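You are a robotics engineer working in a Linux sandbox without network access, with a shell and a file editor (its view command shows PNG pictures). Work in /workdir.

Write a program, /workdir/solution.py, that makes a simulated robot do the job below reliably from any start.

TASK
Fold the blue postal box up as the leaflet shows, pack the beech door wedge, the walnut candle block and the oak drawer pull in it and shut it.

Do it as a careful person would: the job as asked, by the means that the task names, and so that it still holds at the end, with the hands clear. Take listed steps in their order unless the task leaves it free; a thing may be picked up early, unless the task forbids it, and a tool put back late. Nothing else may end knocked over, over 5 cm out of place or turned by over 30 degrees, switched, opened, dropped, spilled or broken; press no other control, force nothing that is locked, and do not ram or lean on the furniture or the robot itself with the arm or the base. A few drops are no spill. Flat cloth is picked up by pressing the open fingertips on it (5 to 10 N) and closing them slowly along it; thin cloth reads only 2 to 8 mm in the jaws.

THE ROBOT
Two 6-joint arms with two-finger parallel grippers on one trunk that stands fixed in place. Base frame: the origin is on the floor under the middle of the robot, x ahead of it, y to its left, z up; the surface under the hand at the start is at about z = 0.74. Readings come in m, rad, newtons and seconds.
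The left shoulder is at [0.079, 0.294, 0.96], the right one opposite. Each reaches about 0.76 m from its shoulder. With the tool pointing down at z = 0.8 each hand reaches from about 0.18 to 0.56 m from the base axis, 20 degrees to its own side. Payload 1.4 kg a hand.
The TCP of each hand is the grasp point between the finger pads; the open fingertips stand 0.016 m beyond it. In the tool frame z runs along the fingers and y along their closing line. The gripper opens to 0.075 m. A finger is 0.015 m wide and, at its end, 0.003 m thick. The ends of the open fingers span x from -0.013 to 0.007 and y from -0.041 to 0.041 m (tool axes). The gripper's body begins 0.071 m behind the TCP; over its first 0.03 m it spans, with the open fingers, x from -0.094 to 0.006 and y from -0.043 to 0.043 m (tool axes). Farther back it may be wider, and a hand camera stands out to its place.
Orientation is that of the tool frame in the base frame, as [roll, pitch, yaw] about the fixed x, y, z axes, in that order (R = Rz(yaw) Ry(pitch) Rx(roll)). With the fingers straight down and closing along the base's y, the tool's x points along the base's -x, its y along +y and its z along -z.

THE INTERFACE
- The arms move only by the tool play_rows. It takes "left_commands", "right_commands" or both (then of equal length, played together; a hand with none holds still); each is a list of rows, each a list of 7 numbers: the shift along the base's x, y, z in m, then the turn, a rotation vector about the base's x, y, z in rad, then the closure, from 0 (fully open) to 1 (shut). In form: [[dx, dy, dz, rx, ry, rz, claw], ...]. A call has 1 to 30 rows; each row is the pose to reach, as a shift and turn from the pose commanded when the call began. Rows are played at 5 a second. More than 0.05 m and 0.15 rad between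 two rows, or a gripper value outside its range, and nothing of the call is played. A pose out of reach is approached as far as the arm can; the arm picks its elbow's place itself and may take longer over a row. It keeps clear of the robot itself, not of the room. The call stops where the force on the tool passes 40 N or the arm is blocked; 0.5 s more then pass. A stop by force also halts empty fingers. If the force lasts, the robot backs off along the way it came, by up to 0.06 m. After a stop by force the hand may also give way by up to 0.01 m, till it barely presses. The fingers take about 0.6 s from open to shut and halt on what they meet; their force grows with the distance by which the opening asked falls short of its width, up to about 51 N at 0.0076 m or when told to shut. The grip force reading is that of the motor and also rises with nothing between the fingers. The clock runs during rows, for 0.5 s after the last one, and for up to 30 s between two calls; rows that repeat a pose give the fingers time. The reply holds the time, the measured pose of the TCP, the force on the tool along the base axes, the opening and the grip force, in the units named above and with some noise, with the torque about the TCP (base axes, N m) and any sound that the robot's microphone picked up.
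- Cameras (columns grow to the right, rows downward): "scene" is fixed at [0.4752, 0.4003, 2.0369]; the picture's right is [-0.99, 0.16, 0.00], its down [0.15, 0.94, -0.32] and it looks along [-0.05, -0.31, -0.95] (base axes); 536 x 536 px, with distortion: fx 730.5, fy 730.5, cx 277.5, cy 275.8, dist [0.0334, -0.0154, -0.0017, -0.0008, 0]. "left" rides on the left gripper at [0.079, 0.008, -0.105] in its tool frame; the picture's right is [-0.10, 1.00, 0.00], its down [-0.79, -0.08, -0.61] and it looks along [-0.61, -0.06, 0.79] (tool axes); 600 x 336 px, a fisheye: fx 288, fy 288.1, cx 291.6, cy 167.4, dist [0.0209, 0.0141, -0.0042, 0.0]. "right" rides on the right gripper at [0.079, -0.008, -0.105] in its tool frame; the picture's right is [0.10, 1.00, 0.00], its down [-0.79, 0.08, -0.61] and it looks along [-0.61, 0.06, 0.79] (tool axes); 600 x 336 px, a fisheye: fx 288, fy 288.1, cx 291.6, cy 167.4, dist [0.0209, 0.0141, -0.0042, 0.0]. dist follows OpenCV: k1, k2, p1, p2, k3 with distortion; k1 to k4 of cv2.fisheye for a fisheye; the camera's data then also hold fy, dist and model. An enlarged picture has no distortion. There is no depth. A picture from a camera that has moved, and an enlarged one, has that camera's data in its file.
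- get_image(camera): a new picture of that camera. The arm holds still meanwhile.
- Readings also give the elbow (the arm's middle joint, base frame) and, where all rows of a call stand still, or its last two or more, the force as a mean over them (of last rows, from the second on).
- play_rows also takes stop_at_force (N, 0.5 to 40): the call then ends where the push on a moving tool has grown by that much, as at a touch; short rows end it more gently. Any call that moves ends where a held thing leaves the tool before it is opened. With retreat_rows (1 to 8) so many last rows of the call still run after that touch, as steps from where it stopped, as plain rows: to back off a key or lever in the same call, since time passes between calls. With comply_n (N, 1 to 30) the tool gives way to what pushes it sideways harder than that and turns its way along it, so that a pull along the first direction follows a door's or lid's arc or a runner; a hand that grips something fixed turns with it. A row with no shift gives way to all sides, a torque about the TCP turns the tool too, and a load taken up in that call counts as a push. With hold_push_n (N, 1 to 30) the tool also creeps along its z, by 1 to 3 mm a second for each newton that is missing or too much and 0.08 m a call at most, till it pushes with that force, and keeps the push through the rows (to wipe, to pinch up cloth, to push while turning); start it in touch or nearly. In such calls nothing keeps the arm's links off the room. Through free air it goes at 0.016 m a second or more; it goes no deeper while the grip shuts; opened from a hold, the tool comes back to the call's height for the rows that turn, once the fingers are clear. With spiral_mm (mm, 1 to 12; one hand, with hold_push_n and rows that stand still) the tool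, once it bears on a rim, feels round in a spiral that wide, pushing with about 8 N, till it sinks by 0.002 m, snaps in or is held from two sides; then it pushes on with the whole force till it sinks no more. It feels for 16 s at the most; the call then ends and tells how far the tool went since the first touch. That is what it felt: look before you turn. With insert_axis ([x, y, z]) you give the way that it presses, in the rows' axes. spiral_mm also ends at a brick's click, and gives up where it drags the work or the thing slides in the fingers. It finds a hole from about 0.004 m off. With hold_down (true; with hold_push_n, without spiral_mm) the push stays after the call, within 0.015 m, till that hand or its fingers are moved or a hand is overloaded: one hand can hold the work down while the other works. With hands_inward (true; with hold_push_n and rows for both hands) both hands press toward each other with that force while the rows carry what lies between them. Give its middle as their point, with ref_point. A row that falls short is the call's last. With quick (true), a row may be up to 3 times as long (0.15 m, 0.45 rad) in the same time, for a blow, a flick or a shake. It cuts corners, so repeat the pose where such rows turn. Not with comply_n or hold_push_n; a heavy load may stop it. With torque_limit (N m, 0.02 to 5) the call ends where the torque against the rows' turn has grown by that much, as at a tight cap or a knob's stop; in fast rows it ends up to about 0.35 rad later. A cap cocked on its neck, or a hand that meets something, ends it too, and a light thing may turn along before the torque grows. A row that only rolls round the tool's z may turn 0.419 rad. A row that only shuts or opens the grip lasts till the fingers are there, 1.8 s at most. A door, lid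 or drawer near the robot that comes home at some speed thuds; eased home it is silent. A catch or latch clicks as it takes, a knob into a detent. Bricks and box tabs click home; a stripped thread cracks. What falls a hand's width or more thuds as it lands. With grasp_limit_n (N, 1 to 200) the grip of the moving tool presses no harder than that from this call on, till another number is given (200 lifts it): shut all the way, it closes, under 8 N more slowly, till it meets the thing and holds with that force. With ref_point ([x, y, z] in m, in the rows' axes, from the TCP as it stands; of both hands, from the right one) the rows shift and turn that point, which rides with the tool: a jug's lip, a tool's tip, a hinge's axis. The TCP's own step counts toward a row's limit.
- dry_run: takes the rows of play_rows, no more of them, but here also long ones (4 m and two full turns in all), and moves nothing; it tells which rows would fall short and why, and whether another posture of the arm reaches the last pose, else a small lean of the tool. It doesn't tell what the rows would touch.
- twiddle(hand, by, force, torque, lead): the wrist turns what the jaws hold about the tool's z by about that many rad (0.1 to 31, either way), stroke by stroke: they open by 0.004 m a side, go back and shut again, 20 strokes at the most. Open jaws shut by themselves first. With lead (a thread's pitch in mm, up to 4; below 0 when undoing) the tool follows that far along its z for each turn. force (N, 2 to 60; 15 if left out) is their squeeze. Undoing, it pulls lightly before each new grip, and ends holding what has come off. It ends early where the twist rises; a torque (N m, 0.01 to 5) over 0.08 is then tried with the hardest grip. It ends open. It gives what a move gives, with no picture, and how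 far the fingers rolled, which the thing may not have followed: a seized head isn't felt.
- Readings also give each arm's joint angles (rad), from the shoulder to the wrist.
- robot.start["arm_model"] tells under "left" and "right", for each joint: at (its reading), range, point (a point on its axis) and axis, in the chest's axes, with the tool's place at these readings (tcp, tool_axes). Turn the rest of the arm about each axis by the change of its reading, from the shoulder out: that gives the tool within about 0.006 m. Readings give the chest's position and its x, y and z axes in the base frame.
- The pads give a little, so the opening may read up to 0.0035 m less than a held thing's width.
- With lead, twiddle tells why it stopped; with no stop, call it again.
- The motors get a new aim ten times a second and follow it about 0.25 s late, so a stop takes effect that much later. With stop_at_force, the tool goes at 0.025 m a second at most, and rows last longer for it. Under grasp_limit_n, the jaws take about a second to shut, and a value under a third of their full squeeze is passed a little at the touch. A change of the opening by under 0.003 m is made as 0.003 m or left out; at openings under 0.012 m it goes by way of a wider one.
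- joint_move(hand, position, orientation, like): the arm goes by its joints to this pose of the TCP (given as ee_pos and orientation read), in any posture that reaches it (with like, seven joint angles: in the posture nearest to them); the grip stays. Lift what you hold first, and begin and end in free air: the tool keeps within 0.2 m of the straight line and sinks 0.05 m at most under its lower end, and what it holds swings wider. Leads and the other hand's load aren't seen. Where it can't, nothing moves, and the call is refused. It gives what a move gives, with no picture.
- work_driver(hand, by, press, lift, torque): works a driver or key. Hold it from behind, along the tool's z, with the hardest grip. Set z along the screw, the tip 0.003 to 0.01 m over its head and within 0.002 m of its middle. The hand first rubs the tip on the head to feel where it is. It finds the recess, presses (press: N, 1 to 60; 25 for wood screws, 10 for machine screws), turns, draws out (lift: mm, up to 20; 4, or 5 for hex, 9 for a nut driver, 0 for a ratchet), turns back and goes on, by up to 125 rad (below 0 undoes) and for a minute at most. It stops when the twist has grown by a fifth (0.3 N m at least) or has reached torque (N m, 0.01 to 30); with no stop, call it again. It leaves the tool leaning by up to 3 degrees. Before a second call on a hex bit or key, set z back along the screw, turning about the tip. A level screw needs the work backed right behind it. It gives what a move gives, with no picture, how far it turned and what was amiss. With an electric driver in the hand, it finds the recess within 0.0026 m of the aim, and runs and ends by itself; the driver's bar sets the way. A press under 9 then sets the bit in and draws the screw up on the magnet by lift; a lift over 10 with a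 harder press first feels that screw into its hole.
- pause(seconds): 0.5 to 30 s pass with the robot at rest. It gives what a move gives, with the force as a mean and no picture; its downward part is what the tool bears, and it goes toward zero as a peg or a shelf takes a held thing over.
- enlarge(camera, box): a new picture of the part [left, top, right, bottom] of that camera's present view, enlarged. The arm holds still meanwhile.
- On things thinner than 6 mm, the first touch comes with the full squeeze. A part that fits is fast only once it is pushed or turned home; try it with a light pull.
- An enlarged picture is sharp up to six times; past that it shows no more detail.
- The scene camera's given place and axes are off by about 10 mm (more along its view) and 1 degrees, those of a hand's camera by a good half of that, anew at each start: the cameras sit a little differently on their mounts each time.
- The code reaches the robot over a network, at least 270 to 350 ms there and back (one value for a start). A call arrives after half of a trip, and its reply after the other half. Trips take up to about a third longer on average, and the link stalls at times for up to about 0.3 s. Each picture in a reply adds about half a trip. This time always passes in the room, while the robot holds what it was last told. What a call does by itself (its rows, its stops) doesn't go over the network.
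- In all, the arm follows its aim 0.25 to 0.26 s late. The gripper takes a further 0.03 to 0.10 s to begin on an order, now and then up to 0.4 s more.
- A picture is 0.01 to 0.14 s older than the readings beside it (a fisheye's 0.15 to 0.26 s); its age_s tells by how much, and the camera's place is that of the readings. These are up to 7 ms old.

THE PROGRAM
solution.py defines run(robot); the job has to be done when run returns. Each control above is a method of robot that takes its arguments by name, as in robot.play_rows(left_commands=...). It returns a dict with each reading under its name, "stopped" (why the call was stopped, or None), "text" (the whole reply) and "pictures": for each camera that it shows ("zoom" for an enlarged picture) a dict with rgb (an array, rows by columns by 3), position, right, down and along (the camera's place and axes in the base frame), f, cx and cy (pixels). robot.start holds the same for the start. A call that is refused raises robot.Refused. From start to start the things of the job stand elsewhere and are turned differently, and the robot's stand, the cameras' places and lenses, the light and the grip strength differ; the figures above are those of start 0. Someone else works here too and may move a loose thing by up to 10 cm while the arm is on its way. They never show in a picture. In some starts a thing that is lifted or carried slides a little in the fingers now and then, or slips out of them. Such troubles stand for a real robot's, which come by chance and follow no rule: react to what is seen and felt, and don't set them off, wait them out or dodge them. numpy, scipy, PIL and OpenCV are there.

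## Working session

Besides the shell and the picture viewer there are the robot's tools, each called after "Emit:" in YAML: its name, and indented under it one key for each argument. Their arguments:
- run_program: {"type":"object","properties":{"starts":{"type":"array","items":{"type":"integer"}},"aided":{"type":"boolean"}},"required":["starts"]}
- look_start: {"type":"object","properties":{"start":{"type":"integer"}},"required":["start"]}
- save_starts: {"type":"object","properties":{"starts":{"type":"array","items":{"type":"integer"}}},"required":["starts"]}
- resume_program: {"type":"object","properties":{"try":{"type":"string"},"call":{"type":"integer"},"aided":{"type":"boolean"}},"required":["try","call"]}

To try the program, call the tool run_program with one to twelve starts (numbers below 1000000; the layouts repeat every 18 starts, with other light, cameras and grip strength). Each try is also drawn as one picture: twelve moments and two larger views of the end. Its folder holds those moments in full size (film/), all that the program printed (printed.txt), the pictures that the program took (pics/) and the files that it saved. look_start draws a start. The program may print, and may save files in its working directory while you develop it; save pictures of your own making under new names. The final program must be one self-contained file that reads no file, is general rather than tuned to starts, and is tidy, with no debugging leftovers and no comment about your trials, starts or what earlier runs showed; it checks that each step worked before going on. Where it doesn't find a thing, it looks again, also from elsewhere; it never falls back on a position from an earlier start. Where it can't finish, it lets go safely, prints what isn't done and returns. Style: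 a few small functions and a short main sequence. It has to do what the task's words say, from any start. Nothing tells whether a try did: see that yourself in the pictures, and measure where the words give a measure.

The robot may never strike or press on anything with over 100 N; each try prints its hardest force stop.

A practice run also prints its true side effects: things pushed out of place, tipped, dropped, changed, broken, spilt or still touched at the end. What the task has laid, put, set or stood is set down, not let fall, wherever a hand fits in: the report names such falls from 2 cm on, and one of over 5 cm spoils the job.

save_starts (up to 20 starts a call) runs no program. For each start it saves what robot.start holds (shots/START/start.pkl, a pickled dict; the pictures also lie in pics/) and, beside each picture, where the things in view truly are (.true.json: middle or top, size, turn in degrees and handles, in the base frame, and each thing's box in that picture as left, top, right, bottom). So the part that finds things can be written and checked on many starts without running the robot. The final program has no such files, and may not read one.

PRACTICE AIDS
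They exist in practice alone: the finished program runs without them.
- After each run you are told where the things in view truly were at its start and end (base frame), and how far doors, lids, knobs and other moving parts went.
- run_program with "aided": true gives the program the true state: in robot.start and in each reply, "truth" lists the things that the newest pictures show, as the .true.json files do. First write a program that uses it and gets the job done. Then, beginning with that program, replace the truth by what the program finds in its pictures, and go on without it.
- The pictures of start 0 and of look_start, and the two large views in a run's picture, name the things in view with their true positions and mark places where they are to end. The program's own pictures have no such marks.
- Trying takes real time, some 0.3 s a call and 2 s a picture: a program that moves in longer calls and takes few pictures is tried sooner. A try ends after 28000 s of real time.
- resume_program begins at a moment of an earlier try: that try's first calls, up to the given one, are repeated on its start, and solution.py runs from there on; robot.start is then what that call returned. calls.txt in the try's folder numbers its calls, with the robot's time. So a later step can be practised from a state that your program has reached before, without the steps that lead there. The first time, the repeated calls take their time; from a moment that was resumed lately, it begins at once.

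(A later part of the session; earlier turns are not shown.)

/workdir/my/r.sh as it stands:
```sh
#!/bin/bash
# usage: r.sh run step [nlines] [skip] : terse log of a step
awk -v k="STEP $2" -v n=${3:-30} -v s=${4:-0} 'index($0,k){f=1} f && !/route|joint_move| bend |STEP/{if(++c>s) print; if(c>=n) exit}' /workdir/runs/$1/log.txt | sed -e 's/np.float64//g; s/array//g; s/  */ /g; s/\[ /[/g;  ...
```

```bash
cd /workdir; my/r.sh 075_start20 8 30 30 220; cat src/l_pack.py; grep CHECKPOINT runs/075_start20/log.txt | cut -c1-60
```

```text
# ---------------------------------------------------------------- packing

GRIP_AT = {"beech": (-0.015, -0.032, 0.005), "walnut": (0, 0.012, -0.012), "oak": (0, 0.028, -0.028)}
# Where a leaning fingertip may press on an item: along it, how far beyond its middle as the finger points, and how high.
TOPS = {"beech": [(-0.03, 0.004, 0.026), (0, 0.004, 0.019), (0.03, 0.004, 0.011)], "walnut": [(0, 0.031, 0.028), (0, 0.026, 0.028)],
        "oak": [(0, 0.007, 0.028), (0.02, 0.007, 0.028), (-0.02, 0.007, 0.028)]}
SLOTS = {"oak": (-0.051, -0.002), "beech": (0.044, -0.002), "walnut": (-0.006, 0.035)}      # in the box, or mirrored
ROOM = np.array([[-0.07, -0.062], [0.07, 0.074]])       # the part of the floor that the wings and the flap leave free
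Carry = namedtuple("Carry", "room arm grip mirror slot")


def item_turns(name):
    return np.arange(0, 2 * np.pi, np.pi / 2 if name == "walnut" else np.pi)


def item_grips(name):
    """Poses of the fingertips in an item's frame, and what speaks against each."""
    grips, costs = [], []
    for yaw, along, pitch, roll in product(item_turns(name), GRIP_AT[name], rad(np.arange(-50, 51, 10)), rad([0, 10, -10])):
        R = about(2, yaw) @ about(0, roll) @ about(1, pitch) @ upright(0.0)
        at = along * (heading(yaw) if name == "walnut" else X) + R[:, 2] * [0.012, 0.012, 0]
        grips.append(pose(R, at + (0.004 + corner_drop(R) + 0.02 * abs(roll)) * Z))
        costs.append(0.006 * pitch ** 2 + 0.03 * abs(roll) + 0.1 * abs(along - GRIP_AT[name][0]))
    return np.array(grips), np.array(costs)


def jaws_for(bench, name):
    """The opening with which the fingers go down beside an item: narrower in the box."""
    return min(SIZES[name][1] + (0.012 if in_box(bench, bench.items[name]) else 0.026), JAW)


def in_box(bench, T):
    return (np.abs(apply(inv(bench.box.T), T[:3, 3])[:2]) < 0.085).all()


def best_carry(bench, name, box):
    """The arm, the grip and the item's place in a box that leave the most room."""
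    T, (grips, costs) = bench.items[name], item_grips(name)
    contents = [grown(item_block(other, box.T @ at), -0.006) for other, at in bench.packed.items()]
    things, panels, best = bench.things(name) + contents, box.blocks(), Carry(-1, None, None, None, None)
    for arm in bench.hands.arms:
        def room(poses, width):
            return elbow_room(arm, np.array(poses), width, 0 * Z, things, panels)[3].min(0)
        picking = np.minimum(room([raised(T @ grips, height) for height in (0, 0.05, 0.08)], jaws_for(bench, name)), 0.01)
        able = np.argsort(costs - picking)[:120]
        for mirror, yaw in product(bench.mirrors, item_turns(name)):
            slot = pose(about(2, yaw + np.pi / 2), [mirror * SLOTS[name][0], SLOTS[name][1], CARD])
            down = box.T @ slot @ grips[able]
            score = np.minimum(picking[able], room([down, raised(down, 0.07)], SIZES[name][1] + 0.008)) - costs[able]
            if score.max() > best.room:
                best = Carry(score.max(), arm, grips[able[score.argmax()]], mirror, slot)
    return best


def same_place(A, B):
    return np.abs(place_of(inv(A) @ B) * [1, 1, 0.05]).max() < 0.008


def refit(bench, name, arm=None):
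    """Finds an item more exactly near its known place, also as a hand sees it; tells whether it is there."""
    known = bench.items[name]
    views = [bench.hand_view(arm)] if arm else []
    views.append(bench.scene_view(apply(known, 2 * item_corners(name))))
    T, matches = fit_item([past_walls(view, bench.box, known[:3, 3]) for view in views], name, place_of(known), [0.024, 0.024, 0.3], trust=0.3)
    log("refit", name, (place_of(T) - place_of(bench.items[name])) * [1e3, 1e3, 57], np.round(matches, 2))
    found = max(matches) > (0.35 if same_place(known, T) else 0.48)
    if found:
        bench.items[name] = raised(T, CARD * in_box(bench, T))
    return found


def lies_in_box(bench, name, view):
    """Looks for an item all over the box's floor."""
    box = bench.box
    close = past_walls(closer(bench, view, apply(box.T, box.corners(["floor", "side+", "side-"]))), box, box.T[:3, 3])
    T, (match,) = fit_item([close], name, place_of(box.T), [0.078, 0.078, np.pi], bench.contents())
    log("in box", name, match)
    if match > 0.55 and in_box(bench, T):
        bench.items[name] = raised(T, CARD)
    return name in bench.items


def lookouts(bench):
    """Views of the table, one after the other: the scene camera's, then those of the hands from above."""
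    bench.stand_by()
    bench.look()
    yield bench.scene_view()
    for arm, yaw in product(bench.hands.arms, (np.pi, 0.0)):
        T = pose(leaning(yaw, np.pi, 0.4), [0.48, 0.5 * arm.foot[1], TABLE + 0.22])
        bench.travel({arm: T, bench.hands.other(arm): standby(bench.hands.other(arm))})
        yield bench.hand_view(arm)


def find_item(bench, name, arm):
    """Looks for an item where it was, and else in the box and over the whole table."""
    if name in bench.items and refit(bench, name, arm):
        return
    bench.items.pop(name, None)
    if not any(lies_in_box(bench, name, view) or spot(bench, name, view) for view in lookouts(bench)):
        raise Failed(f"the {name} piece isn't to be seen")


def still_there(bench, name, arm):
    """Whether a close look shows an item just about where it was thought to be."""
    before = bench.items[name]
    return refit(bench, name, arm) and same_place(before, bench.items[name])


def holds_item(arm):
    return arm.width > 0.012


def pick_up(bench, name, carry):
    """Takes an item from where a close look shows it; tells whether the hand has it."""
    hands, arm, before = bench.hands, carry.arm, bench.items[name]
    bench.travel({arm: raised(before @ carry.grip, 0.06), hands.other(arm): standby(hands.other(arm))}, {arm: jaws_for(bench, name)})
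    if not still_there(bench, name, arm):
        return False
    T = bench.items[name] @ carry.grip
    hands.line(arm, [raised(T, 0.035), raised(T, 0.01), T], 0.07)
    hands.grip(arm, 0, grasp_limit_n=35)
    hands.line(arm, [raised(T, 0.08)], 0.1)
    log("  held", arm.width * 1e3)
    return holds_item(arm)


def set_down(bench, arm, T):
    """Lowers what the hand holds till it stands, and lets go."""
    hands = bench.hands
    hands.line(arm, [raised(T, 0.034)], 0.08)
    hands.settle(arm, raised(T, 0.034), 0.0015, 2)
    hands.line(arm, [raised(T, 0.004), raised(T, -0.004)], 0.05)
    hands.grip(arm, arm.width + 0.011, grasp_limit_n=200)
    hands.line(arm, [raised(T, 0.07)], 0.1)


def put_in(bench, name, carry):
    """Carries the item in the hand to its place in the box."""
    arm, came_from = carry.arm, bench.items.pop(name)
    ends = np.outer([-1, 1], X) * (SIZES[name][0] / 2 - 0.015) + 0.014 * Z
    arm.load = np.c_[apply(inv(carry.grip), np.linspace(*ends, 4)), np.full(4, 0.02)]
    try:
        bench.travel({arm: raised(bench.box.T @ carry.slot @ carry.grip, 0.07)})
        bench.look(arm)
        if holds_item(arm):
            set_down(bench, arm, bench.box.T @ carry.slot @ carry.grip)
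            bench.items[name], bench.mirrors = bench.box.T @ carry.slot, [carry.mirror]
    except Failed:
        bench.travel({arm: raised(came_from @ carry.grip, 0.08)})
        set_down(bench, arm, came_from @ carry.grip)
        raise
    finally:
        arm.load = Arm.load


def draw_near(bench, name):
    """Presses a fingertip on an item that lies too far off, and slides it nearer."""
    hands, T = bench.hands, bench.items[name]
    things, panels = bench.things(name), bench.box.blocks()
    shifts = np.array([far * heading(way) for far in (0.04, 0.08, 0.12, 0.16, 0.2) for way in rad(np.arange(90, 271, 15))])
    ways = apply(T, item_corners(name)) + np.multiply.outer(np.linspace(0, 1, 7), shifts)[:, :, None]
    clear = gaps((ways, 0), things + panels).min(-1)
    free = (clear >= np.minimum(clear[0], np.linspace(0, 0.03, 7)[:, None]) - 0.001).all(0) & (inside(bench.table, ways[-1]).min(-1) > 0)
    far = np.min([np.linalg.norm((T[:3, 3] + shifts - arm.foot)[:, :2], axis=1) for arm in hands.arms], 0)
    topples = (name == "oak") * (np.abs(unit(shifts) @ T[:3, 1]) > 0.58)
    shift = shifts[np.argmin(np.maximum(far, 0.48) + 0.1 * np.linalg.norm(shifts, axis=1) + 0.5 * topples + ~free)]
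    R = leaning(*rad(list(product(range(0, 360, 20), range(120, 241, 15), (20, 35, 45, 52, 58, 63, 68)))).T)
    along, beyond, height = np.array(TOPS[name]).T[..., None, None]
    downs = pose(R, T[:3, 3] + along * T[:3, 0] + beyond * heading(azimuth(R[:, :, 2])) + (height + corner_drop(R)[:, None]) * Z).reshape(-1, 4, 4)
    rooms = np.array([elbow_room(arm, np.stack([raised(downs, 0.04), downs, pose(p=shift) @ downs]), 0, -5 * Z, things, panels)[3].min(0)
                      for arm in hands.arms])
    side, best = np.unravel_index((np.minimum(rooms, 0.01) - 0.005 * downs[:, 2, 2] - 0.002 * bench.rng.random(rooms.shape)).argmax(), rooms.shape)
    log("draw", name, shift, rooms[side, best], np.round(downs[best, :3, 2], 2))
    if rooms[side, best] < -0.006:
        raise Failed(f"the {name} piece is out of reach")
    arm, down = hands.arms[side], downs[best]
    bench.travel({arm: raised(down, 0.04), hands.other(arm): standby(hands.other(arm))}, {arm: 0})
    if still_there(bench, name, arm):
        down = bench.items[name] @ inv(T) @ down
        hands.line(arm, [raised(down, 0.006), down, down, down], 0.06, push=np.outer([0, -1, -4, -5], Z))
        hands.line(arm, [down, pose(p=shift) @ down], 0.06, push=2 * unit(shift) - 5 * Z)
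        hands.line(arm, [arm.tip(), raised(arm.tip(), 0.06)], 0.1)
        bench.items[name] = pose(p=shift) @ bench.items[name]
    bench.stand_by()
    spot_again(bench, name)


def make_reachable(bench, name, room):
    """Slides the box to where a hand can take an item to it, or else draws the item nearer."""
    places, costs, stops = bench.places()
    for k in np.argsort(costs + 0.004 * bench.rng.random(len(costs)))[:200:8]:
        if best_carry(bench, name, Box(places[k], bench.box.angles)).room > max(room + 0.003, -0.002):
            return slide(bench, stops[k])
    draw_near(bench, name)


def pack(name, bench):
    """Puts an item in the box; if it slips on the way or comes to lie badly, it is taken anew."""
    arm = None
    for _ in range(8):
        find_item(bench, name, arm)
        T = inv(bench.box.T) @ bench.items[name]
        corners = apply(T, item_corners(name))[:, :2]
        if (corners > ROOM[0]).all() and (corners < ROOM[1]).all():
            bench.packed[name] = T
            del bench.items[name]
            return
        carry = best_carry(bench, name, bench.box)
        log("carry", name, carry.room, carry.arm.side, carry.mirror, np.round(carry.grip[:3, 3] * 1e3), np.round(carry.grip[:3, 2], 2))
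        arm = carry.arm if carry.room > -0.005 else None
        if arm is None:
            make_reachable(bench, name, carry.room)
        elif pick_up(bench, name, carry):
            put_in(bench, name, carry)
    raise Failed(f"the {name} piece doesn't get into the box")
[237 566s] CHECKPOINT 3 call 237 real 83 front=30 rim=41 inn
[281 650s] CHECKPOINT 4 call 281 real 251 front=90 rim=83.4 
[384 889s] CHECKPOINT 5 call 384 real 671 front=90? rim=83.3
[417 963s] CHECKPOINT 6 call 417 real 800 front=90 rim=83.3 
[455 1053s] CHECKPOINT 7 call 455 real 941 front=90 rim=83.3
```

```bash
cd /workdir; sed -n 1,400p runs/075_start20/calls.txt | cut -c1-200 | sed -n '235,250p'; ls runs/075_start20/pics | tail -40 | tr '\n' ' '
```

```text
235 565.8 s play_rows
236 566.1 s get_image
237 566.7 s enlarge
238 571.8 s play_rows
239 572.1 s get_image
240 572.7 s enlarge
241 576.0 s play_rows
242 581.1 s play_rows
243 583.0 s pause
244 585.9 s play_rows
245 586.2 s get_image
246 586.7 s enlarge
247 590.3 s play_rows
248 591.9 s play_rows
249 594.0 s play_rows
250 595.7 s play_rows
552_zoom.json 552_zoom.png 553_zoom.json 553_zoom.png 555_left.json 555_left.png 556_zoom.json 556_zoom.png 558_scene.json 558_scene.png 559_zoom.json 559_zoom.png 560_zoom.json 560_zoom.png 562_left.json 562_left.png 563_zoom.json 563_zoom.png 568_scene.json 568_scene.png 569_zoom.json 569_zoom.png 570_zoom.json 570_zoom.png 572_zoom.json 572_zoom.png 573_scene.json 573_scene.png 574_zoom.json 574_zoom.png 575_zoom.json 575_zoom.png 577_left.json 577_left.png 578_zoom.json 578_zoom.png 583_scene.json 583_scene.png 584_zoom.json 584_zoom.png 
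```

```bash
cd /workdir; awk '/STEP 8/{f=1} f' runs/075_start20/log.txt | cut -c1-170 | sed -n '1,8p;31,75p'; ls runs/075_start20/pics | grep -E '^(45[5-9]|46[0-9])' | grep png | tr '\n' ' '; sed -n '456,466p' runs/075_start20/calls.txt
```

```text
[455 1053s] STEP 8 packing the door wedge
[456 1053s]    item err beech [ 1. -1.  1.] [(0.754, 0)]
[456 1053s] refit beech [0. 0. 0.] [0.72]
[456 1053s] carry beech -0.062 right 1 [-24.   2.  11.] [ 0.64  0.13 -0.75]
[456 1053s] draw beech [-0.141  0.141  0.   ] 0.011 [ 0.68  0.18 -0.71]
[456 1053s] route 0 2.794 0.000
[459 1068s]    item err beech [ 1. -1.  1.] [(0.754, 0)]
[459 1068s] refit beech [0. 0. 0.] [0.46 0.57]
[478 1110s]    item err beech [   0.   -1. -178.] [(0.756, 90)]
[478 1110s] refit beech [-0.75  0.    0.  ] [0.4]
[478 1110s] carry beech -0.075 left 1 [-3.  2. 11.] [-0.64  0.13 -0.75]
[478 1110s] draw beech [-0.173  0.1    0.   ] 0.010 [ 0.68 -0.18 -0.71]
[478 1110s] route 0 2.343 0.000
[481 1123s]    item err beech [   2.   -1. -175.] [(0.756, 90)]
[481 1123s] refit beech [   1.5      0.    -355.157] [0.17 0.23]
[481 1123s] route 0 2.343 0.000
[483 1129s] item beech [0.22 0.04 0.05]
[484 1129s]    item err beech [   0.   -1. -178.] [(0.756, 90)]
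[484 1129s] spot beech [0.719 0.004 3.115] 0.416
[485 1129s]    item err beech [  -0.   -1. -178.] [(0.756, 90)]
[485 1129s] refit beech [-0.75  0.    0.  ] [0.4]
[485 1129s] carry beech -0.075 left 1 [-3.  2. 11.] [-0.64  0.13 -0.75]
[485 1129s] draw beech [-0.173  0.1    0.   ] 0.010 [ 0.39 -0.68 -0.62]
[485 1129s] route 0 2.322 0.000
[488 1143s]    item err beech [  -2.   -2. -178.] [(0.756, 90)]
[488 1143s] refit beech [-2.25 -0.75  0.  ] [0.11 0.25]
[488 1143s] route 0 2.322 0.000
[490 1150s] item beech [0.23 0.04 0.04]
[491 1150s]    item err beech [   1.   -1. -178.] [(0.756, 90)]
[491 1150s] spot beech [0.72  0.004 3.115] 0.419
[492 1150s]    item err beech [  -0.   -1. -178.] [(0.756, 90)]
[492 1150s] refit beech [-1.5  0.   0. ] [0.42]
[492 1150s] carry beech -0.075 left 1 [-3.  2. 11.] [-0.64  0.13 -0.75]
[492 1150s] draw beech [-0.173  0.1    0.   ] 0.010 [ 0.39 -0.68 -0.62]
[492 1150s] route 0 2.322 0.000
[495 1164s]    item err beech [  -2.   -2. -177.] [(0.756, 90)]
[495 1164s] refit beech [  -2.25    -0.75  -356.649] [0.06 0.31]
[495 1164s] route 0 2.322 0.000
[497 1172s] item beech [0.22 0.04 0.05]
[498 1172s]    item err beech [   0.   -1. -178.] [(0.756, 90)]
[498 1172s] spot beech [0.719 0.004 3.115] 0.410
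[499 1172s]    item err beech [   0.   -1. -178.] [(0.756, 90)]
[499 1172s] refit beech [0. 0. 0.] [0.41]
[499 1172s] carry beech -0.075 left 1 [-3.  2. 11.] [-0.64  0.13 -0.75]
[499 1172s] draw beech [-0.173  0.1    0.   ] 0.012 [ 0.45 -0.77 -0.45]
[499 1172s] route 0 2.432 0.000
[502 1186s]    item err beech [  -2.   -3. -178.] [(0.756, 90)]
[502 1186s] refit beech [-2.25 -1.5   0.  ] [0.13 0.24]
[502 1186s] route 0 2.432 0.000
[504 1194s] item beech [0.22 0.04 0.05]
[505 1194s]    item err beech [   0.   -1. -178.] [(0.756, 90)]
[505 1194s] spot beech [0.719 0.004 3.115] 0.430
[506 1194s]    item err beech [   0.   -1. -178.] [(0.756, 90)]
461_right.png 462_zoom.png 468_right.png 469_zoom.png 456 1054.6 s enlarge
457 1067.8 s play_rows
458 1068.2 s get_image
459 1068.7 s enlarge
460 1071.4 s play_rows
461 1076.0 s play_rows
462 1078.5 s play_rows
463 1084.8 s play_rows
464 1085.2 s get_image
465 1085.9 s enlarge
466 1086.5 s enlarge
```

```bash
cd /workdir; awk '/^ROLLED/{f=1} f' /tmp/src_ctx14_start/k_fold.py | sed -n '1,140p' | grep -v '^$' | awk '/def raising|def rolling|def press_ears|def roll_down|def roll_over|def rolling_front|def rolling_finger|def entering/{p=1} /def pinching|def leaving|def pressing|def roll_task|def pinch_upright|def roll_front|def doubt/{p=0} p'; for s in 24 29 32; do echo == $s; my/r.sh 070_start$s 4 40 0 150 | grep -v BEND | sed -n '3,19p' | cut -c1-150; done
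```

```text
    def raising(self, box):
        """Comes down behind the wall and pushes it upright; over a bent top, the inner finger has to be lifted after that."""
        angles = np.linspace(box.angles["front"], np.pi / 2, 4)
        if self.lean:
            x = arc(0.0508, angles)[:, 0]
            points = np.c_[np.r_[x[0] + [0.016, 0.016], x[1:] + 0.002, 0.002, 0.002], np.zeros(7), [0.11] + [0.036] * 6]
            return self.stroke(box, points, [JAW] * 6 + [0.046], np.outer([0, 0, 2, 3, 4, 4, 4], -X), side=X, lean=self.lean * (np.arange(7) > 4))
        points = self.on_top(bend_of(box) + 0 * angles, angles)
        start = [[0.017, 0, 0.04], [0.017, 0, 0.002]] + np.maximum(arc(0.054, angles[0]) - points[0], 0) * X
        return self.stroke(box, np.vstack([points[0] + start, points]), 0.045, np.vstack([0 * X, 0 * X, arc(1.5, angles + np.pi / 2)]), side=-X)
    def rolling(self, box, bend, front, height, offset=0):
        """From the given height of the inner finger on; the outer one closes in only once it is below the wall's top."""
        lean = np.clip((height - 0.036) / 0.04, 0, self.lean)
        point = self.on_top(bend, front)
        push = arc(-np.interp(bend, rad([30, 70]), [7, 5]), bend) - np.interp(bend, rad([0, 50]), [3, 0]) * Z
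        width = (0.002 + 0.0508 * np.cos(front) - point[0, 0]) / np.cos(lean) if height - 0.04 * lean < 0.043 else 0.05
        return self.stroke(box, point + offset, width, np.minimum(push, [2, 0, 9]), side=-X, lean=lean)
def press_ears(bench, arm, roller, offset):
    """Presses the top flat on the ears with both fingers, then lets it up so that the ears spring back.
    The closing jaws draw the front wall off meanwhile, lest it jam them."""
    for x, z, width, press in ((-15, 60, 40, 6), (-15, 53, 30, 8), (-15, 48, 27, 12), (-15, 48, 27, 12),
                               (-15, 69, 21, 1), (-14, 70, 20, 1), (-12, 58, 38, 4)):
        aim = np.array([x, 0, z]) / 1e3
        bench.do(arm, roller.stroke(bench.box, aim + offset, width / 1e3, [-1, 0, -press]), hold=HOLD)
        offset += (aim - bench.place(arm, "front")) * [0.7, 0, 0.6]
        offset.clip(*OFFSETS, offset)
        log("   PRESS place", np.round(bench.place(arm, "front") * 1e3)[::2], "offset", np.round(offset * 1e3)[::2])
def roll_over(bench, arm, roller):
    """Turns the inner wall down over the ears."""
    box, offset = bench.box, np.zeros(3)
    bench.do(arm, roller.raising(box), hold=HOLD)
    if not roller.lean and roll_to(bench, arm, roller, np.pi / 2, rad(68), offset):
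        press_ears(bench, arm, roller, offset)
    if roll_to(bench, arm, roller, rad(86), rad(142), offset):
        pinch_upright(bench, arm, roller)
    bench.do(arm, roller.leaving(box), hold=10)
    bench.box = box.folded({name: ROLLED[name] for name in ("front", "rim", "inner")})
    doubt_front(bench)
    bench.look(arm)
== 24
[234] at [0 -93 95] off [0 1 1] F [9 -5 0] w45 front=84 rim=24 inner=6
[235] at [2 -73 81] off [2 9 -3] F [5 -5 3] w51 front=92 rim=36 inner=11 side+=82 fE+=106 fE-=100
[236] at [0 -67 66] off [0 8 -2] F [0 0 8] w51 rim=58 inner=13 fE+=102 side-=82 fE-=104
[237] at [1 -65 63] off [1 8 -1] F [1 -1 8] w40 rim=60 inner=14 side+=83
[237] PRESS place [-17. 60.] offset [7. 1.]
[238] at [1 -64 56] off [1 10 -1] F [0 2 9] w30 front=90 rim=72 side+=86 fE+=101 side-=85
[238] PRESS place [-18. 53.] offset [9. 1.]
[239] at [1 -69 52] off [1 7 0] F [0 1 16] w27 front=81 rim=90 inner=8 side+=88 fE+=91 side-=88 fE-=93
[239] PRESS place [-13. 49.] offset [8. 0.]
[240] at [3 -70 51] off [3 4 0] F [6 -4 14] w27 front=79 rim=93 side+=89 fE+=89 side-=89 fE-=91
[240] PRESS place [-11. 48.] offset [5. 0.]
[241] at [0 -72 71] off [0 0 -2] F [0 -3 -4] w22 front=81 rim=66 inner=4 side+=83 side-=82
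[241] PRESS place [-10. 68.] offset [2. 1.]
[242] at [1 -70 72] off [1 -1 -2] F [0 -2 -4] w19 front=80 rim=65
[242] PRESS place [-11. 69.] offset [-0. 2.]
[243] at [0 -67 66] off [0 2 3] F [-1 -2 8] w38 front=86 inner=11 fE+=92 fE-=96
[243] PRESS place [-15. 63.] offset [1. -1.]
== 29
[251] at [3 -93 95] off [3 3 1] F [12 -8 0] w45 front=82 rim=29 inner=6 back=1 box=(382, -143, 162.0, 1)
[252] at [4 -71 78] off [4 11 -7] F [11 -9 2] w49 front=92 rim=42 inner=11 back=0 fE+=103 fE-=103 box=(382, -143, 162)
[253] at [4 -67 66] off [4 8 -4] F [2 -2 7] w50 rim=56 inner=14 fE+=104 fE-=104
[254] at [4 -64 64] off [4 9 -2] F [11 -7 6] w40 rim=58 fE+=103 fE-=103
[254] PRESS place [-17. 61.] offset [8. 3.]
[255] at [4 -62 55] off [4 12 -4] F [2 1 11] w30 rim=57 inner=32 side+=84 side-=84
[255] PRESS place [-19. 52.] offset [11. 3.]
[256] at [4 -64 54] off [4 14 -1] F [-7 6 10] w27 front=91 rim=58 inner=31
[256] PRESS place [-18. 51.] offset [13. 2.]
[257] at [4 -65 54] off [4 15 1] F [-7 5 10] w27 front=90 rim=60 fE+=102 fE-=101
[257] PRESS place [-17. 51.] offset [14. 0.]
[258] at [1 -78 71] off [1 3 -1] F [0 2 -1] w22 front=84 rim=42 inner=18 side+=82 fE+=93 fE-=90
[258] PRESS place [-4. 68.] offset [6. 1.]
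[259] at [-1 -73 77] off [-1 1 3] F [10 -7 0] w22 front=83
[259] PRESS place [-9. 74.] offset [3. -2.]
[260] at [0 -65 60] off [0 8 0] F [-1 -1 7] w38 front=91 rim=53 inner=31 side+=83 fE+=98 side-=83 fE-=98
[260] PRESS place [-17. 57.] offset [6. -1.]
== 32
[304] at [-2 -88 91] off [-2 3 -3] F [5 -8 0] w44 front=82 rim=41 inner=5 back=1 box=(424, -122, 52.0, 1)
[305] at [-5 -68 72] off [-5 9 -9] F [6 -9 2] w50 front=91 rim=56 inner=10 back=0 fE+=99 fE-=100 box=(424, -122, 52)
[306] at [-6 -64 61] off [-6 7 -7] F [-1 -2 8] w40 inner=27 side+=83 fE-=99
[306] PRESS place [-18. 57.] offset [7. 6.]
[307] at [-6 -61 58] off [-6 12 -5] F [0 3 12] w30 rim=62 inner=25 side+=84 side-=84
[307] PRESS place [-21. 54.] offset [11. 5.]
[308] at [-8 -67 55] off [-8 10 -3] F [-4 3 15] w27 front=83 rim=75 inner=20 side+=86 fE+=90 side-=86 fE-=89
[308] PRESS place [-14. 51.] offset [10. 4.]
[309] at [-6 -68 55] off [-6 9 -1] F [-1 0 19] w27 rim=78 inner=18 fE+=89
[309] PRESS place [-14. 51.] offset [9. 2.]
[310] at [-2 -69 72] off [-2 6 -3] F [-1 -2 -4] w22 front=84 rim=55 inner=14 side+=82 fE+=91 side-=84
[310] PRESS place [-12. 68.] offset [7. 3.]
[311] at [-2 -68 74] off [-2 6 -3] F [0 -1 -4] w22 rim=54
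[311] PRESS place [-13. 69.] offset [7. 3.]
[312] at [-2 -67 60] off [-2 10 -6] F [2 0 6] w38 front=86 rim=68 inner=21 side+=85 fE+=93 side-=85 fE-=92
[312] PRESS place [-15. 56.] offset [9. 5.]
[313] at [-3 -74 52] off [-3 5 -4] F [1 3 6] w50 front=84 rim=78 inner=26 side+=87 fE+=89 side-=87 fE-=89
```

```bash
cd /workdir; grep -E "CHECKPOINT (5|9)" runs/070_start31/log.txt | cut -c1-260; my/r.sh 070_start31 10 22 0 190; for s in 24 29 32 34 35 40; do grep -E "CHECKPOINT 9" runs/070_start$s/log.txt | cut -c30-260; done; my/r.sh 070_start24 10 12 0 190
```

```text
[443 1017s] CHECKPOINT 5 call 443 real 1791 front=90? rim=80.4? inner=98.7 flap=52 side+=90 wing+=95 backE+=91 frontE+=90? side-=89 wing-=75 backE-=92 frontE-=90? box=(394, -35, 157.0, 0)
[546 1213s] CHECKPOINT 9 call 546 real 2138 front=90 rim=80.4 inner=98.7 back=38 flap=49? side+=90 wing+=95? backE+=92 frontE+=90? side-=89 wing-=76 backE-=92 frontE-=90 box=(336, -85, -145.0, 0)
[546] plan ['back'] -1 
[546] SLIDE from [0.339 -0.086 -145.054] to [0.4 0.03 178.97]
[548] plan ['floor'] 0.019 left p[87. -40. 84.] cam -90 lean 0 to -180
[551] look 0.78 0.1s moved 1 err 1.4 0.2 0.1 | 
[558] look 0.80 0.1s moved 4 err 1.3 1.6 0.0 bE-:+3 | back=37 box=(394, 29, 179)
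[558] slid [3.604 1.634 0.103]
[558] plan ['back'] 0.018 right p[0. 289. 109.] cam 0 lean 31 to 90
[561] look 0.80 0.1s moved 0 err 1.1 1.2 0.0 | 
[563] at [-2 183 165] off [-2 -5 4] F [0 2 -3] w0 rim=80.5 inner=98.6 lid=2
[564] at [2 77 190] off [2 -5 1] F [8 4 -2] w0 lid=6
[565] at [2 53 147] off [2 1 -2] F [-2 2 3] w28 back=91 lid=22
[566] at [1 61 94] off [1 -2 5] F [0 0 6] w73 lid=40
[567] at [0 61 92] off [0 -5 13] F [0 1 7] w73 
[568] at [1 57 89] off [1 -10 30] F [1 3 12] w73 lid=41 bE-=93
[569] at [2 55 86] off [2 -12 47] F [1 8 18] w73 bE+=94 bE-=94
[571] at [-1 -127 72] off [-1 0 0] F [0 -1 -4] w0 inner=98.5 bE+=99 wing-=75 bE-=99 box=(397, 44, 180)
[572] at [0 -113 68] off [0 -7 -1] F [7 -4 1] w0 lid=40 flap=51 box=(400, 77, -180)
[572] at [-11 33 61] off [-11 -19 43] F [7 10 14] w73 
[573] at [0 -103 65] off [0 -14 -4] F [6 -10 0] w0 lid=37 flap=68 box=(401, 78, 180)
[573] at [-11 34 63] off [-11 -18 47] F [5 12 17] w73 
[574] at [-1 -90 65] off [-1 -13 -4] F [6 -11 1] w0 rim=80.6 lid=31 flap=85 box=(402, 79, 180)
[574] at [-11 35 64] off [-11 -17 52] F [4 13 18] w73 
 511 real 1952 front=90 rim=80.0 inner=99.0 back=35 lid=-1 flap=46? side+=90 wing+=93 backE+=90 frontE+=90? side-=90 wing-=95 backE-=85 frontE-=90? box=(326, -55, -121.0, 0)
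 560 real 2151 front=90 rim=80.9 inner=98.2 back=36 lid=-1 flap=44? side+=89 wing+=92? backE+=91 frontE+=90 side-=89 wing-=94? backE-=85 frontE-=90 box=(386, -92, 170.0, 0)
 535 real 2029 front=90 rim=80.2 inner=98.9 back=39 flap=43? side+=89 wing+=93? backE+=92 frontE+=90 side-=89 wing-=94? backE-=92 frontE-=90 box=(352, -269, -20.0, 0)
 499 real 1833 front=90 rim=79.8 inner=99.2 back=36 lid=-1 flap=40? side+=90 wing+=93? backE+=92 frontE+=90 side-=89 wing-=93? backE-=92 frontE-=90 box=(489, -33, 169.0, 0)
 535 real 2038 front=90 rim=80.4 inner=98.7 back=38 flap=53? side+=90 wing+=93 backE+=91 frontE+=90? side-=89 wing-=92 backE-=91 frontE-=90? box=(469, -83, -178.0, 0)
 541 real 2010 front=90 rim=80.5 inner=98.5 back=40 flap=51? side+=90 wing+=91 backE+=91 frontE+=90 side-=89 wing-=97? backE-=91 frontE-=90? box=(416, 51, -176.0, 0)
[511] plan ['back'] -1 
[511] SLIDE from [0.318 -0.057 -121.087] to [0.4 0.03 178.936]
[513] plan ['floor'] 0.020 left p[86. -40. 84.] cam -90 lean 0 to -180
[516] look 0.72 0.1s moved 3 err 1.9 -2.0 0.0 | 
[523] look 0.69 0.1s moved 3 err -0.5 0.3 -0.2 bE-:+3 | back=34 box=(407, 34, 180)
[523] slid [0.527 -0.746 0.884]
[523] plan ['back'] 0.018 right p[30. 297. 97.] cam 0 lean 31 to 90
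[526] look 0.57 0.1s moved 3 err 0.6 3.4 -0.2 | 
[528] at [29 192 160] off [-1 -4 3] F [-1 1 -4] w0 rim=80.1 lid=1 side-=89 bE-=87
[529] at [31 82 191] off [1 -3 2] F [7 4 -2] w0 back=86 lid=6
[530] at [31 55 151] off [1 2 -1] F [-1 3 3] w26 back=90 lid=19
[531] at [30 61 95] off [0 -2 6] F [0 0 4] w73 rim=80.3 inner=98.8 lid=39 bE-=90
```

```bash
cd /workdir; my/r.sh 070_start31 5 120 0 150 | grep -vE "^\[[0-9]+\] at" | cut -c1-130 | sed -n '8,60p'
```

```text
[274] refit oak [0. 0. 0.] [0.51]
[274] plan ['floor'] 0.020 right p[-87. 40. 84.] cam 90 lean 0 to -180
[277] look 0.60 0.1s moved 2 err 0.8 0.1 0.1 | 
[284] look 0.72 0.1s moved 6 err 3.9 -0.4 -0.0 | inner=98.8 box=(454, -90, 120)
[284] slid [5.509 1.492 0.552]
[284] plan ['wing+'] 0.008 right p[95. 205. 60.] cam 90 lean 15 to -90
[287] look 0.72 0.1s moved 4 err 0.2 2.8 -0.1 | 
[287] NIP wing+ 0 12 2 dig 3 toward 0.31 far 0.26 pitch 15
[288] TEXT ['stopped in row 16 (right hand): force 40 N 
[293] look 0.71 0.3s moved 2 err -0.1 1.8 -0.1 | 
[293] NIP wing+ 0 12 2 dig 6 toward 0.29 far 0.26 pitch 15
[298] look 0.71 0.3s moved 3 err -0.2 2.6 -0.1 | 
[298] NIP wing+ 1 12 2 dig 3 toward 0.29 far 0.25 pitch 15
[303] look 0.71 0.3s moved 2 err -0.0 2.4 -0.1 | 
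[303] NIP wing+ 4 12 2 dig 3 toward 0.30 far 0.25 pitch 15
[308] look 0.70 0.3s moved 1 err -0.6 2.0 -0.0 | 
[308] NIP wing+ 20 12 2 dig 3 toward 0.30 far 0.26 pitch 15
[313] look 0.69 0.3s moved 1 err -0.5 2.5 -0.1 | 
[313] NIP wing+ 35 12 2 dig 3 toward 0.30 far 0.26 pitch 15
[320] look 0.60 0.2s moved 1 err -2.5 2.2 -0.0 | 
[320] NIP wing+ 87 12 2 dig 3 toward 0.30 far 0.26 pitch 15
[321] TEXT ['stopped in row 14 (right hand): force 40 N 
[327] look 0.64 0.1s moved 4 err -3.9 1.0 -0.1 | 
[328] plan ['wing-'] 0.015 right p[-94. 205. 60.] cam 90 lean 15 to -90
[332] look 0.80 0.1s moved 4 err -0.6 2.8 -0.1 | rim=80.3?
[332] NIP wing- 0 12 2 dig 3 toward 0.42 far 0.27 pitch 15
[337] look 0.78 0.3s moved 2 err -0.3 2.4 -0.1 | 
[337] NIP wing- 2 12 2 dig 6 toward 0.42 far 0.27 pitch 15
[342] look 0.77 0.3s moved 3 err -0.5 2.0 -0.1 | 
[342] NIP wing- 2 12 2 dig 3 toward 0.41 far 0.27 pitch 15
[347] look 0.77 0.3s moved 3 err -0.7 1.8 -0.1 | 
[348] PRINT a panel doesn't come up
[352] look 0.83 0.1s moved 1 err -1.4 1.7 -0.0 | 
[352] plan ['wing-'] 0.010 right p[-95. 225. 60.] cam 90 lean 15 to -90
[355] look 0.80 0.1s moved 1 err -0.9 2.9 -0.1 | 
[355] NIP wing- 3 12 2 dig 3 toward 0.47 far 0.26 pitch 15
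[360] look 0.81 0.3s moved 2 err -0.7 2.6 -0.1 | 
[360] NIP wing- 5 12 2 dig 3 toward 0.47 far 0.26 pitch 15
[365] look 0.80 0.3s moved 3 err -0.6 2.5 -0.1 | 
[365] NIP wing- 5 12 2 dig 3 toward 0.48 far 0.26 pitch 15
[370] look 0.80 0.3s moved 3 err -0.6 1.7 -0.2 | 
[371] PRINT a panel doesn't come up
[375] look 0.86 0.1s moved 1 err -1.9 1.7 -0.2 | 
[375] plan ['wing-'] 0.014 right p[-95. 205. 60.] cam 90 lean 15 to -90
[378] look 0.80 0.1s moved 1 err -1.0 2.3 -0.2 | 
[378] NIP wing- 5 12 2 dig 3 toward 0.46 far 0.28 pitch 15
[383] look 0.78 0.3s moved 1 err -0.7 1.9 -0.1 | 
[383] NIP wing- 25 12 2 dig 3 toward 0.46 far 0.28 pitch 15
[388] look 0.75 0.2s moved 1 err -0.4 2.0 -0.0 | 
[388] NIP wing- 43 12 2 dig 3 toward 0.45 far 0.28 pitch 15
[395] look 0.74 0.2s moved 2 err -0.3 1.8 -0.0 | 
[396] plan ['flap'] -1 
[396] SLIDE from [0.464 -0.095 121.951] to [0.4 -0.03 157.953]
```

```bash
cd /workdir; my/r.sh 070_start31 5 200 0 170 | awk -F'[][]' '$2>=388' | cut -c1-150 | grep -E "wing|plan|look|TEXT|NIP" | head -40; cat src/f_move.py | sed -n 1,161p
```

```text
[388] look 0.75 0.2s moved 1 err -0.4 2.0 -0.0 | 
[388] NIP wing- 43 12 2 dig 3 toward 0.45 far 0.28 pitch 15
[389] at [-77 202 -1] off [1 -3 -4] F [-3 -1 19] w62 wing-=53 box=(462, -94, 122)
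[390] at [-64 201 11] off [9 -4 -8] F [-1 0 25] w44 wing-=103
[391] at [-53 202 4] off [2 -3 -5] F [-7 3 25] w14 wing-=159
[393] at [-88 204 29] off [-1 -1 -1] F [1 -1 -3] w73 wing-=94
[395] look 0.74 0.2s moved 2 err -0.3 1.8 -0.0 | 
[396] plan ['flap'] -1 
[400] plan ['floor'] 0.019 right p[-87. 40. 84.] cam 90 lean 0 to -180
[403] look 0.72 0.1s moved 1 err -0.3 0.5 -0.0 | 
[410] plan ['flap'] 0.000 right p[-40. 298. 58.] cam 0 lean 0 to -90
[414] plan ['floor'] 0.020 right p[87. -0. 84.] cam 90 lean 0 to -180
[417] look 0.78 0.1s moved 8 err -2.3 -1.8 -0.0 | 
[424] look 0.81 0.1s moved 4 err 0.5 -1.1 -0.1 | side+=90 box=(394, -30, 157)
[424] plan ['flap'] 0.001 right p[-40. 298. 58.] cam 0 lean 0 to -90
[427] look 0.82 0.1s moved 3 err 0.3 1.8 -0.1 | 
[427] NIP flap 0 12 2 dig 3 toward -0.32 far 0.26 pitch 0
[428] at [-37 296 -2] off [3 3 -3] F [3 6 29] w67 wing-=89 box=(394, -31, 157)
[429] at [-38 293 8] off [2 1 -3] F [4 5 24] w64 flap=28 wing-=83
[430] at [-40 297 27] off [0 1 -1] F [1 -1 -4] w75 flap=8 wing-=82
[432] look 0.69 0.3s moved 0 err 0.7 1.2 0.0 | 
[432] NIP flap 9 12 2 dig 3 toward -0.31 far 0.26 pitch 0
[434] at [-37 289 14] off [3 5 -5] F [2 5 21] w51 flap=58 wing-=67
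[435] at [-41 297 28] off [-1 0 0] F [1 0 -4] w75 flap=29 wing-=75
[437] look 0.78 0.3s moved 1 err 0.9 1.7 0.1 | 
[437] NIP flap 30 12 2 dig 3 toward -0.31 far 0.26 pitch 0
[439] at [-37 270 9] off [3 -9 -8] F [4 4 24] w38 flap=103 wing-=70
[440] at [-40 297 28] off [0 1 0] F [1 -2 -4] w75 flap=52 wing-=75 box=(394, -35, 157)
[442] look 0.79 0.2s moved 3 err 1.1 2.2 0.0 | 
[443] CHECKPOINT 5 call 443 real 1791 front=90? rim=80.4? inner=98.7 flap=52 side+=90 wing+=95 bE+=91 fE+=90? side-=89 wing-=75 bE-=92 fE-=90? box=(39
[443] plan ['back'] -0.010 right p[-30. 325. 60.] cam 0 lean 31 to 90
[447] plan ['floor'] 0.020 left p[87. -40. 84.] cam -90 lean 0 to -180
[451] look 0.69 0.1s moved 1 err 0.3 1.8 0.1 | 
[458] look 0.70 0.1s moved 5 err 0.4 1.9 0.1 bE-:+3 | box=(336, -30, 168)
[458] plan ['back'] 0.000 right p[-30. 325. 60.] cam 0 lean 31 to 90
[461] look 0.72 0.1s moved 1 err 1.4 2.6 0.0 bE-:+3 | 
[470] look 0.61 0.4s moved 2 err 1.3 2.1 -0.0 bE-:+3 | 
[472] at [-31 80 51] off [-1 -4 5] F [-1 5 5] w0 back=90 lid=1 bE+=92 wing-=76
[477] look 0.61 0.4s moved 1 err 1.7 2.1 0.1 | lid=0
[477] CHECKPOINT 6 call 477 real 1921 front=90 rim=80.4 inner=98.7 back=40? flap=49 side+=90 wing+=95? bE+=92 fE+=90 side-=89 wing-=76 bE-=92? fE-=90 


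# ---------------------------------------------------------------- moving

def between(A, B, fractions):
    s = np.asarray(fractions)[:, None]
    return pose(turn(s * turn_of(B[:3, :3] @ A[:3, :3].T)) @ A[:3, :3], A[:3, 3] + s * (B[:3, 3] - A[:3, 3]))


def timed(poses, forces, speed):
    """Poses a row apart along a way through the given ones, and their places among those.

    A repeated pose lasts a row, and a force is built up gently."""
    lengths = [max(np.linalg.norm(B[:3, 3] - A[:3, 3]) / speed, np.linalg.norm(turn_of(B[:3, :3] @ A[:3, :3].T))
                   / min(0.55, 8 * speed), 0.2 * np.allclose(A, B), 1e-6) for A, B in zip(poses, poses[1:])]
    marks = np.r_[0, np.cumsum(np.maximum(lengths, np.diff(np.sqrt(np.linalg.norm(forces, axis=1) + 1)) / 2.5))]
    steps = np.r_[np.ones(int(np.ceil(marks[-1] * 5 - 0.4))), 0.4]
    times = np.cumsum(steps) / steps.sum() * marks[-1]
    places = np.interp(times, marks, np.arange(len(poses)))
    legs = np.minimum(places.astype(int), len(lengths) - 1)
    return np.array([between(poses[k], poses[k + 1], [s - k])[0] for k, s in zip(legs, places)]), places


def resampled(values, places):
    return np.array([np.interp(places, np.arange(len(values)), column) for column in np.transpose(values)]).T


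class Hands:
    """Both arms, moved in true coordinates."""

    def __init__(self, robot):
        self.robot = robot
        self.arms = self.left, self.right = Arm(robot.start, "left"), Arm(robot.start, "right")
        self.clicks, self.astray = 0, set()

    def take(self, reply):
        for arm in self.arms:
            arm.take(reply)
            if reply.get("stopped"):
                arm.rest()
        if reply.get("stopped") or "out of reach" in reply["text"]:
            self.astray = set(self.arms)
        self.clicks += str(reply.get("heard", "")).count("click")
        return reply

    def play(self, paths, claws=None, pushes=None, **options):
        """Plays joint paths, a row for each entry, for one arm or both."""
        count = max(len(path) for path in paths.values())
        plans = {}
        for arm, path in paths.items():
            index = np.minimum(np.arange(count), len(path) - 1)
            path = np.asarray(path)[index]
            push = np.broadcast_to((pushes or {}).get(arm, 0.0), (index[-1] + 1, 6))[index]
            aims = np.clip(arm.aims(path) + arm.strain(path, push), *(arm.range + [.004, -.004]).T)
            arm.goal, arm.push = path[-1], push[-1]
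            plans[arm] = np.c_[aims, np.broadcast_to((claws or {}).get(arm, arm.claw), index[-1] + 1)[index].clip(0, 1)]
        return self.send(plans, **options)

    def send(self, plans, **options):
        plans = spaced(plans)
        for first in range(0, len(next(iter(plans.values()))), 30):
            part = {arm: plan[first:first + 30] for arm, plan in plans.items()}
            rows = {arm.side + "_commands": arm.rows(plan[:, :6], plan[:, 6]) for arm, plan in part.items()}
            reply = self.robot.play_rows(**rows, **options)
            for arm, plan in part.items():
                arm.aim, arm.claw = plan[-1, :6], plan[-1, 6]
            if self.take(reply)["stopped"]:
                break
        return reply

    def line(self, arm, poses, speed=0.12, width=None, push=np.zeros(3), rest=1, hold=0, **options):
        """Takes the fingertips along straight lines through poses, with an opening and a push at each.

        With hold, the other hand presses down that hard, and against the push."""
        claw = arm.claw if width is None else 1 - np.asarray(width) / JAW
        extras = np.c_[np.broadcast_to(claw, len(poses)), np.broadcast_to(wrench(push), (len(poses), 6))]
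        extras = np.vstack([np.r_[arm.claw, arm.push], extras])
        steps, places = timed([arm.tip(arm.goal), *poses], extras[:, 1:4], speed)
        (path, margin), extras = arm.solve(steps), resampled(extras, places)
        if margin[-1] < -0.02:
            raise Failed("a hand can't reach")
        index = np.minimum(np.arange(len(path) + rest), len(path) - 1)
        paths, pushes = {arm: path[index]}, {arm: extras[index, 1:]}
        if hold:
            other = self.other(arm)
            paths[other], pushes[other] = other.goal + 0 * paths[arm], wrench(pushes[arm][:, :3] * [-0.6, -0.6, 0] - hold * Z)
        return self.play(paths, {arm: extras[index, 0]}, pushes, **options)

    def together(self, ends):
        """Takes both hands at once along short lines, each to a pose with an opening and a push."""
        shares = np.array([0.2, 0.4, 0.6, 0.8, 1, 1])
        return self.play({arm: arm.solve(between(arm.tip(arm.goal), T, shares))[0] for arm, (T, _, _) in ends.items()},
                         {arm: 1 - width / JAW for arm, (_, width, _) in ends.items()},
                         {arm: arm.push + np.outer(shares, push - arm.push) for arm, (_, _, push) in ends.items()})

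    def grip(self, arm, width, **options):
        """Opens or shuts the fingers of a hand that stands still."""
        return self.send({arm: np.tile(np.r_[arm.aim, 1 - np.clip(width / JAW, 0, 1)], (2, 1))}, **options)

    def withdraw(self, arm, by):
        """Takes a hand back from what it touches."""
        T = arm.tip()
        self.line(arm, [T, raised(T, 0.005), backed(raised(T, 0.005), by)], 0.1)

    def swing(self, ways, widths=None):
        """Takes arms through free air by their joints, together, through the given joint angles."""
        ways = {arm: np.vstack([arm.goal, way]) for arm, way in ways.items()}
        fine = np.linspace(0, len(next(iter(ways.values()))) - 1, 121)
        seconds = 1e-6
        for arm, way in ways.items():
            T = arm.read(resampled(way, fine))
            seconds = np.maximum(seconds, np.maximum(
                np.linalg.norm(np.diff(T[:, :3, 3], axis=0), axis=1) / 0.2,
                np.linalg.norm(turn_of(T[1:, :3, :3] @ np.swapaxes(T[:-1, :3, :3], 1, 2)), axis=1) / 0.65))
        steps = np.r_[0.6, np.ones(int(seconds.sum() * 5)), 0.5, 0.2, 0]
        places = np.interp(np.cumsum(steps) / steps.sum() * seconds.sum(), np.r_[0, np.cumsum(seconds)], fine)
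        reply = self.play({arm: resampled(way, places) for arm, way in ways.items()},
                          {arm: 1 - width / JAW for arm, width in (widths or {}).items()})
        if reply["stopped"] and "left the tool" not in reply["stopped"]:
            raise Failed("an arm was stopped on its way")
        for arm in ways:
            self.restate(arm)

    def restate(self, arm):
        """After a stop, tells a hand in free air its aim outright, as the rows only count on from the last one."""
        if arm in self.astray:
            T = arm.read(arm.aim) @ pose(p=-TIP * Z)
            self.take(self.robot.joint_move(hand=arm.side, position=T[:3, 3].tolist(), like=np.insert(arm.aim, 2, 0).tolist(),
                                            orientation=Rotation.from_matrix(T[:3, :3]).as_euler("xyz").tolist()))
            self.astray.discard(arm)

    def other(self, arm):
        return self.left if arm is self.right else self.right

    def settle(self, arm, T, within=0.001, tries=3):
        """Corrects the hand's place in free air till it is within so much of the pose."""
        for _ in range(tries):
            if np.linalg.norm(arm.tip()[:3, 3] - T[:3, 3]) < within:
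                break
            self.send({arm: np.tile(np.r_[arm.nudged(arm.solve(T)[0]), arm.claw], (2, 1))})

    def wait(self, seconds):
        self.take(self.robot.pause(seconds=seconds))

    def picture(self, camera):
        return self.take(self.robot.get_image(camera=camera))["pictures"][camera]

    def enlarged(self, box):
        return self.take(self.robot.enlarge(camera="scene", box=[int(edge) for edge in box]))["pictures"]["zoom"]


def spaced(plans):
    """Puts rows in between wherever a step would be too long for the robot."""
    plans = {arm: np.vstack([np.r_[arm.aim, arm.claw], plan]) for arm, plan in plans.items()}
    need = 0
    for arm, plan in plans.items():
        T = arm.read(plan[:, :6]) @ pose(p=-TIP * Z)
        need = np.maximum.reduce([need + 0 * plan[1:, 0], np.linalg.norm(np.diff(T[:, :3, 3], axis=0), axis=1) / 0.047,
                                  np.linalg.norm(turn_of(T[1:, :3, :3] @ np.swapaxes(T[:-1, :3, :3], 1, 2)), axis=1) / 0.144])
    at = np.concatenate([k + np.arange(1, n + 1) / n for k, n in enumerate(need.astype(int) + 1)])
    return {arm: resampled(plan, at) for arm, plan in plans.items()}
```

```bash
cd /workdir; for f in $(grep -l "\] draw " runs/0[4-7]*/log.txt); do echo "$f: $(grep '\] draw ' $f | awk '{print $4}' | tr '\n' ' ') | tilts: $(grep -o 'item err [a-z]* .*' $f | sed -E 's/item err ([a-z]+) .*\[\(([0-9.]+), ([-0-9.]+)\)\]/\1:\3/' | grep -v ':0$' | sort | uniq -c | tr '\n' ' ')"; done; echo; for f in $(grep -l "STEP 9" runs/0[4-7]*/log.txt); do echo -n "$(dirname $f | cut -c6-) "; done
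```

```text
runs/048_start6/log.txt: beech walnut  | tilts: 
runs/051_start6/log.txt: walnut  | tilts: 
runs/056_start1/log.txt: oak oak oak oak oak oak  | tilts: 
runs/066_start11/log.txt: oak oak oak oak beech beech beech walnut  | tilts:       7 oak:180 
runs/066_start15/log.txt: beech  | tilts: 
runs/066_start3/log.txt: beech  | tilts: 
runs/068_start12/log.txt: beech walnut walnut walnut walnut walnut walnut  | tilts:      21 walnut:90 
runs/068_start2/log.txt: oak oak oak oak oak oak oak oak oak oak oak oak oak oak oak oak oak oak oak oak oak oak  | tilts:      18 oak:180      49 oak:90 
runs/068_start3/log.txt: beech  | tilts: 
runs/068_start6/log.txt: walnut  | tilts: 
runs/068_start7/log.txt: beech  | tilts: 
runs/070_start24/log.txt: walnut walnut  | tilts: 
runs/070_start29/log.txt: oak oak oak oak beech walnut  | tilts:      13 oak:90 
runs/070_start34/log.txt: walnut  | tilts: 
runs/075_start20/log.txt: oak oak beech beech beech beech beech beech beech beech  | tilts:       6 beech:165      20 beech:90 

066_start1 066_start11 066_start13 066_start15 066_start3 066_start4 066_start8 068_start0 068_start12 068_start16 068_start3 068_start5 068_start6 068_start7 070_start24 070_start29 070_start31 070_start32 070_start34 070_start35 070_start40 
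```

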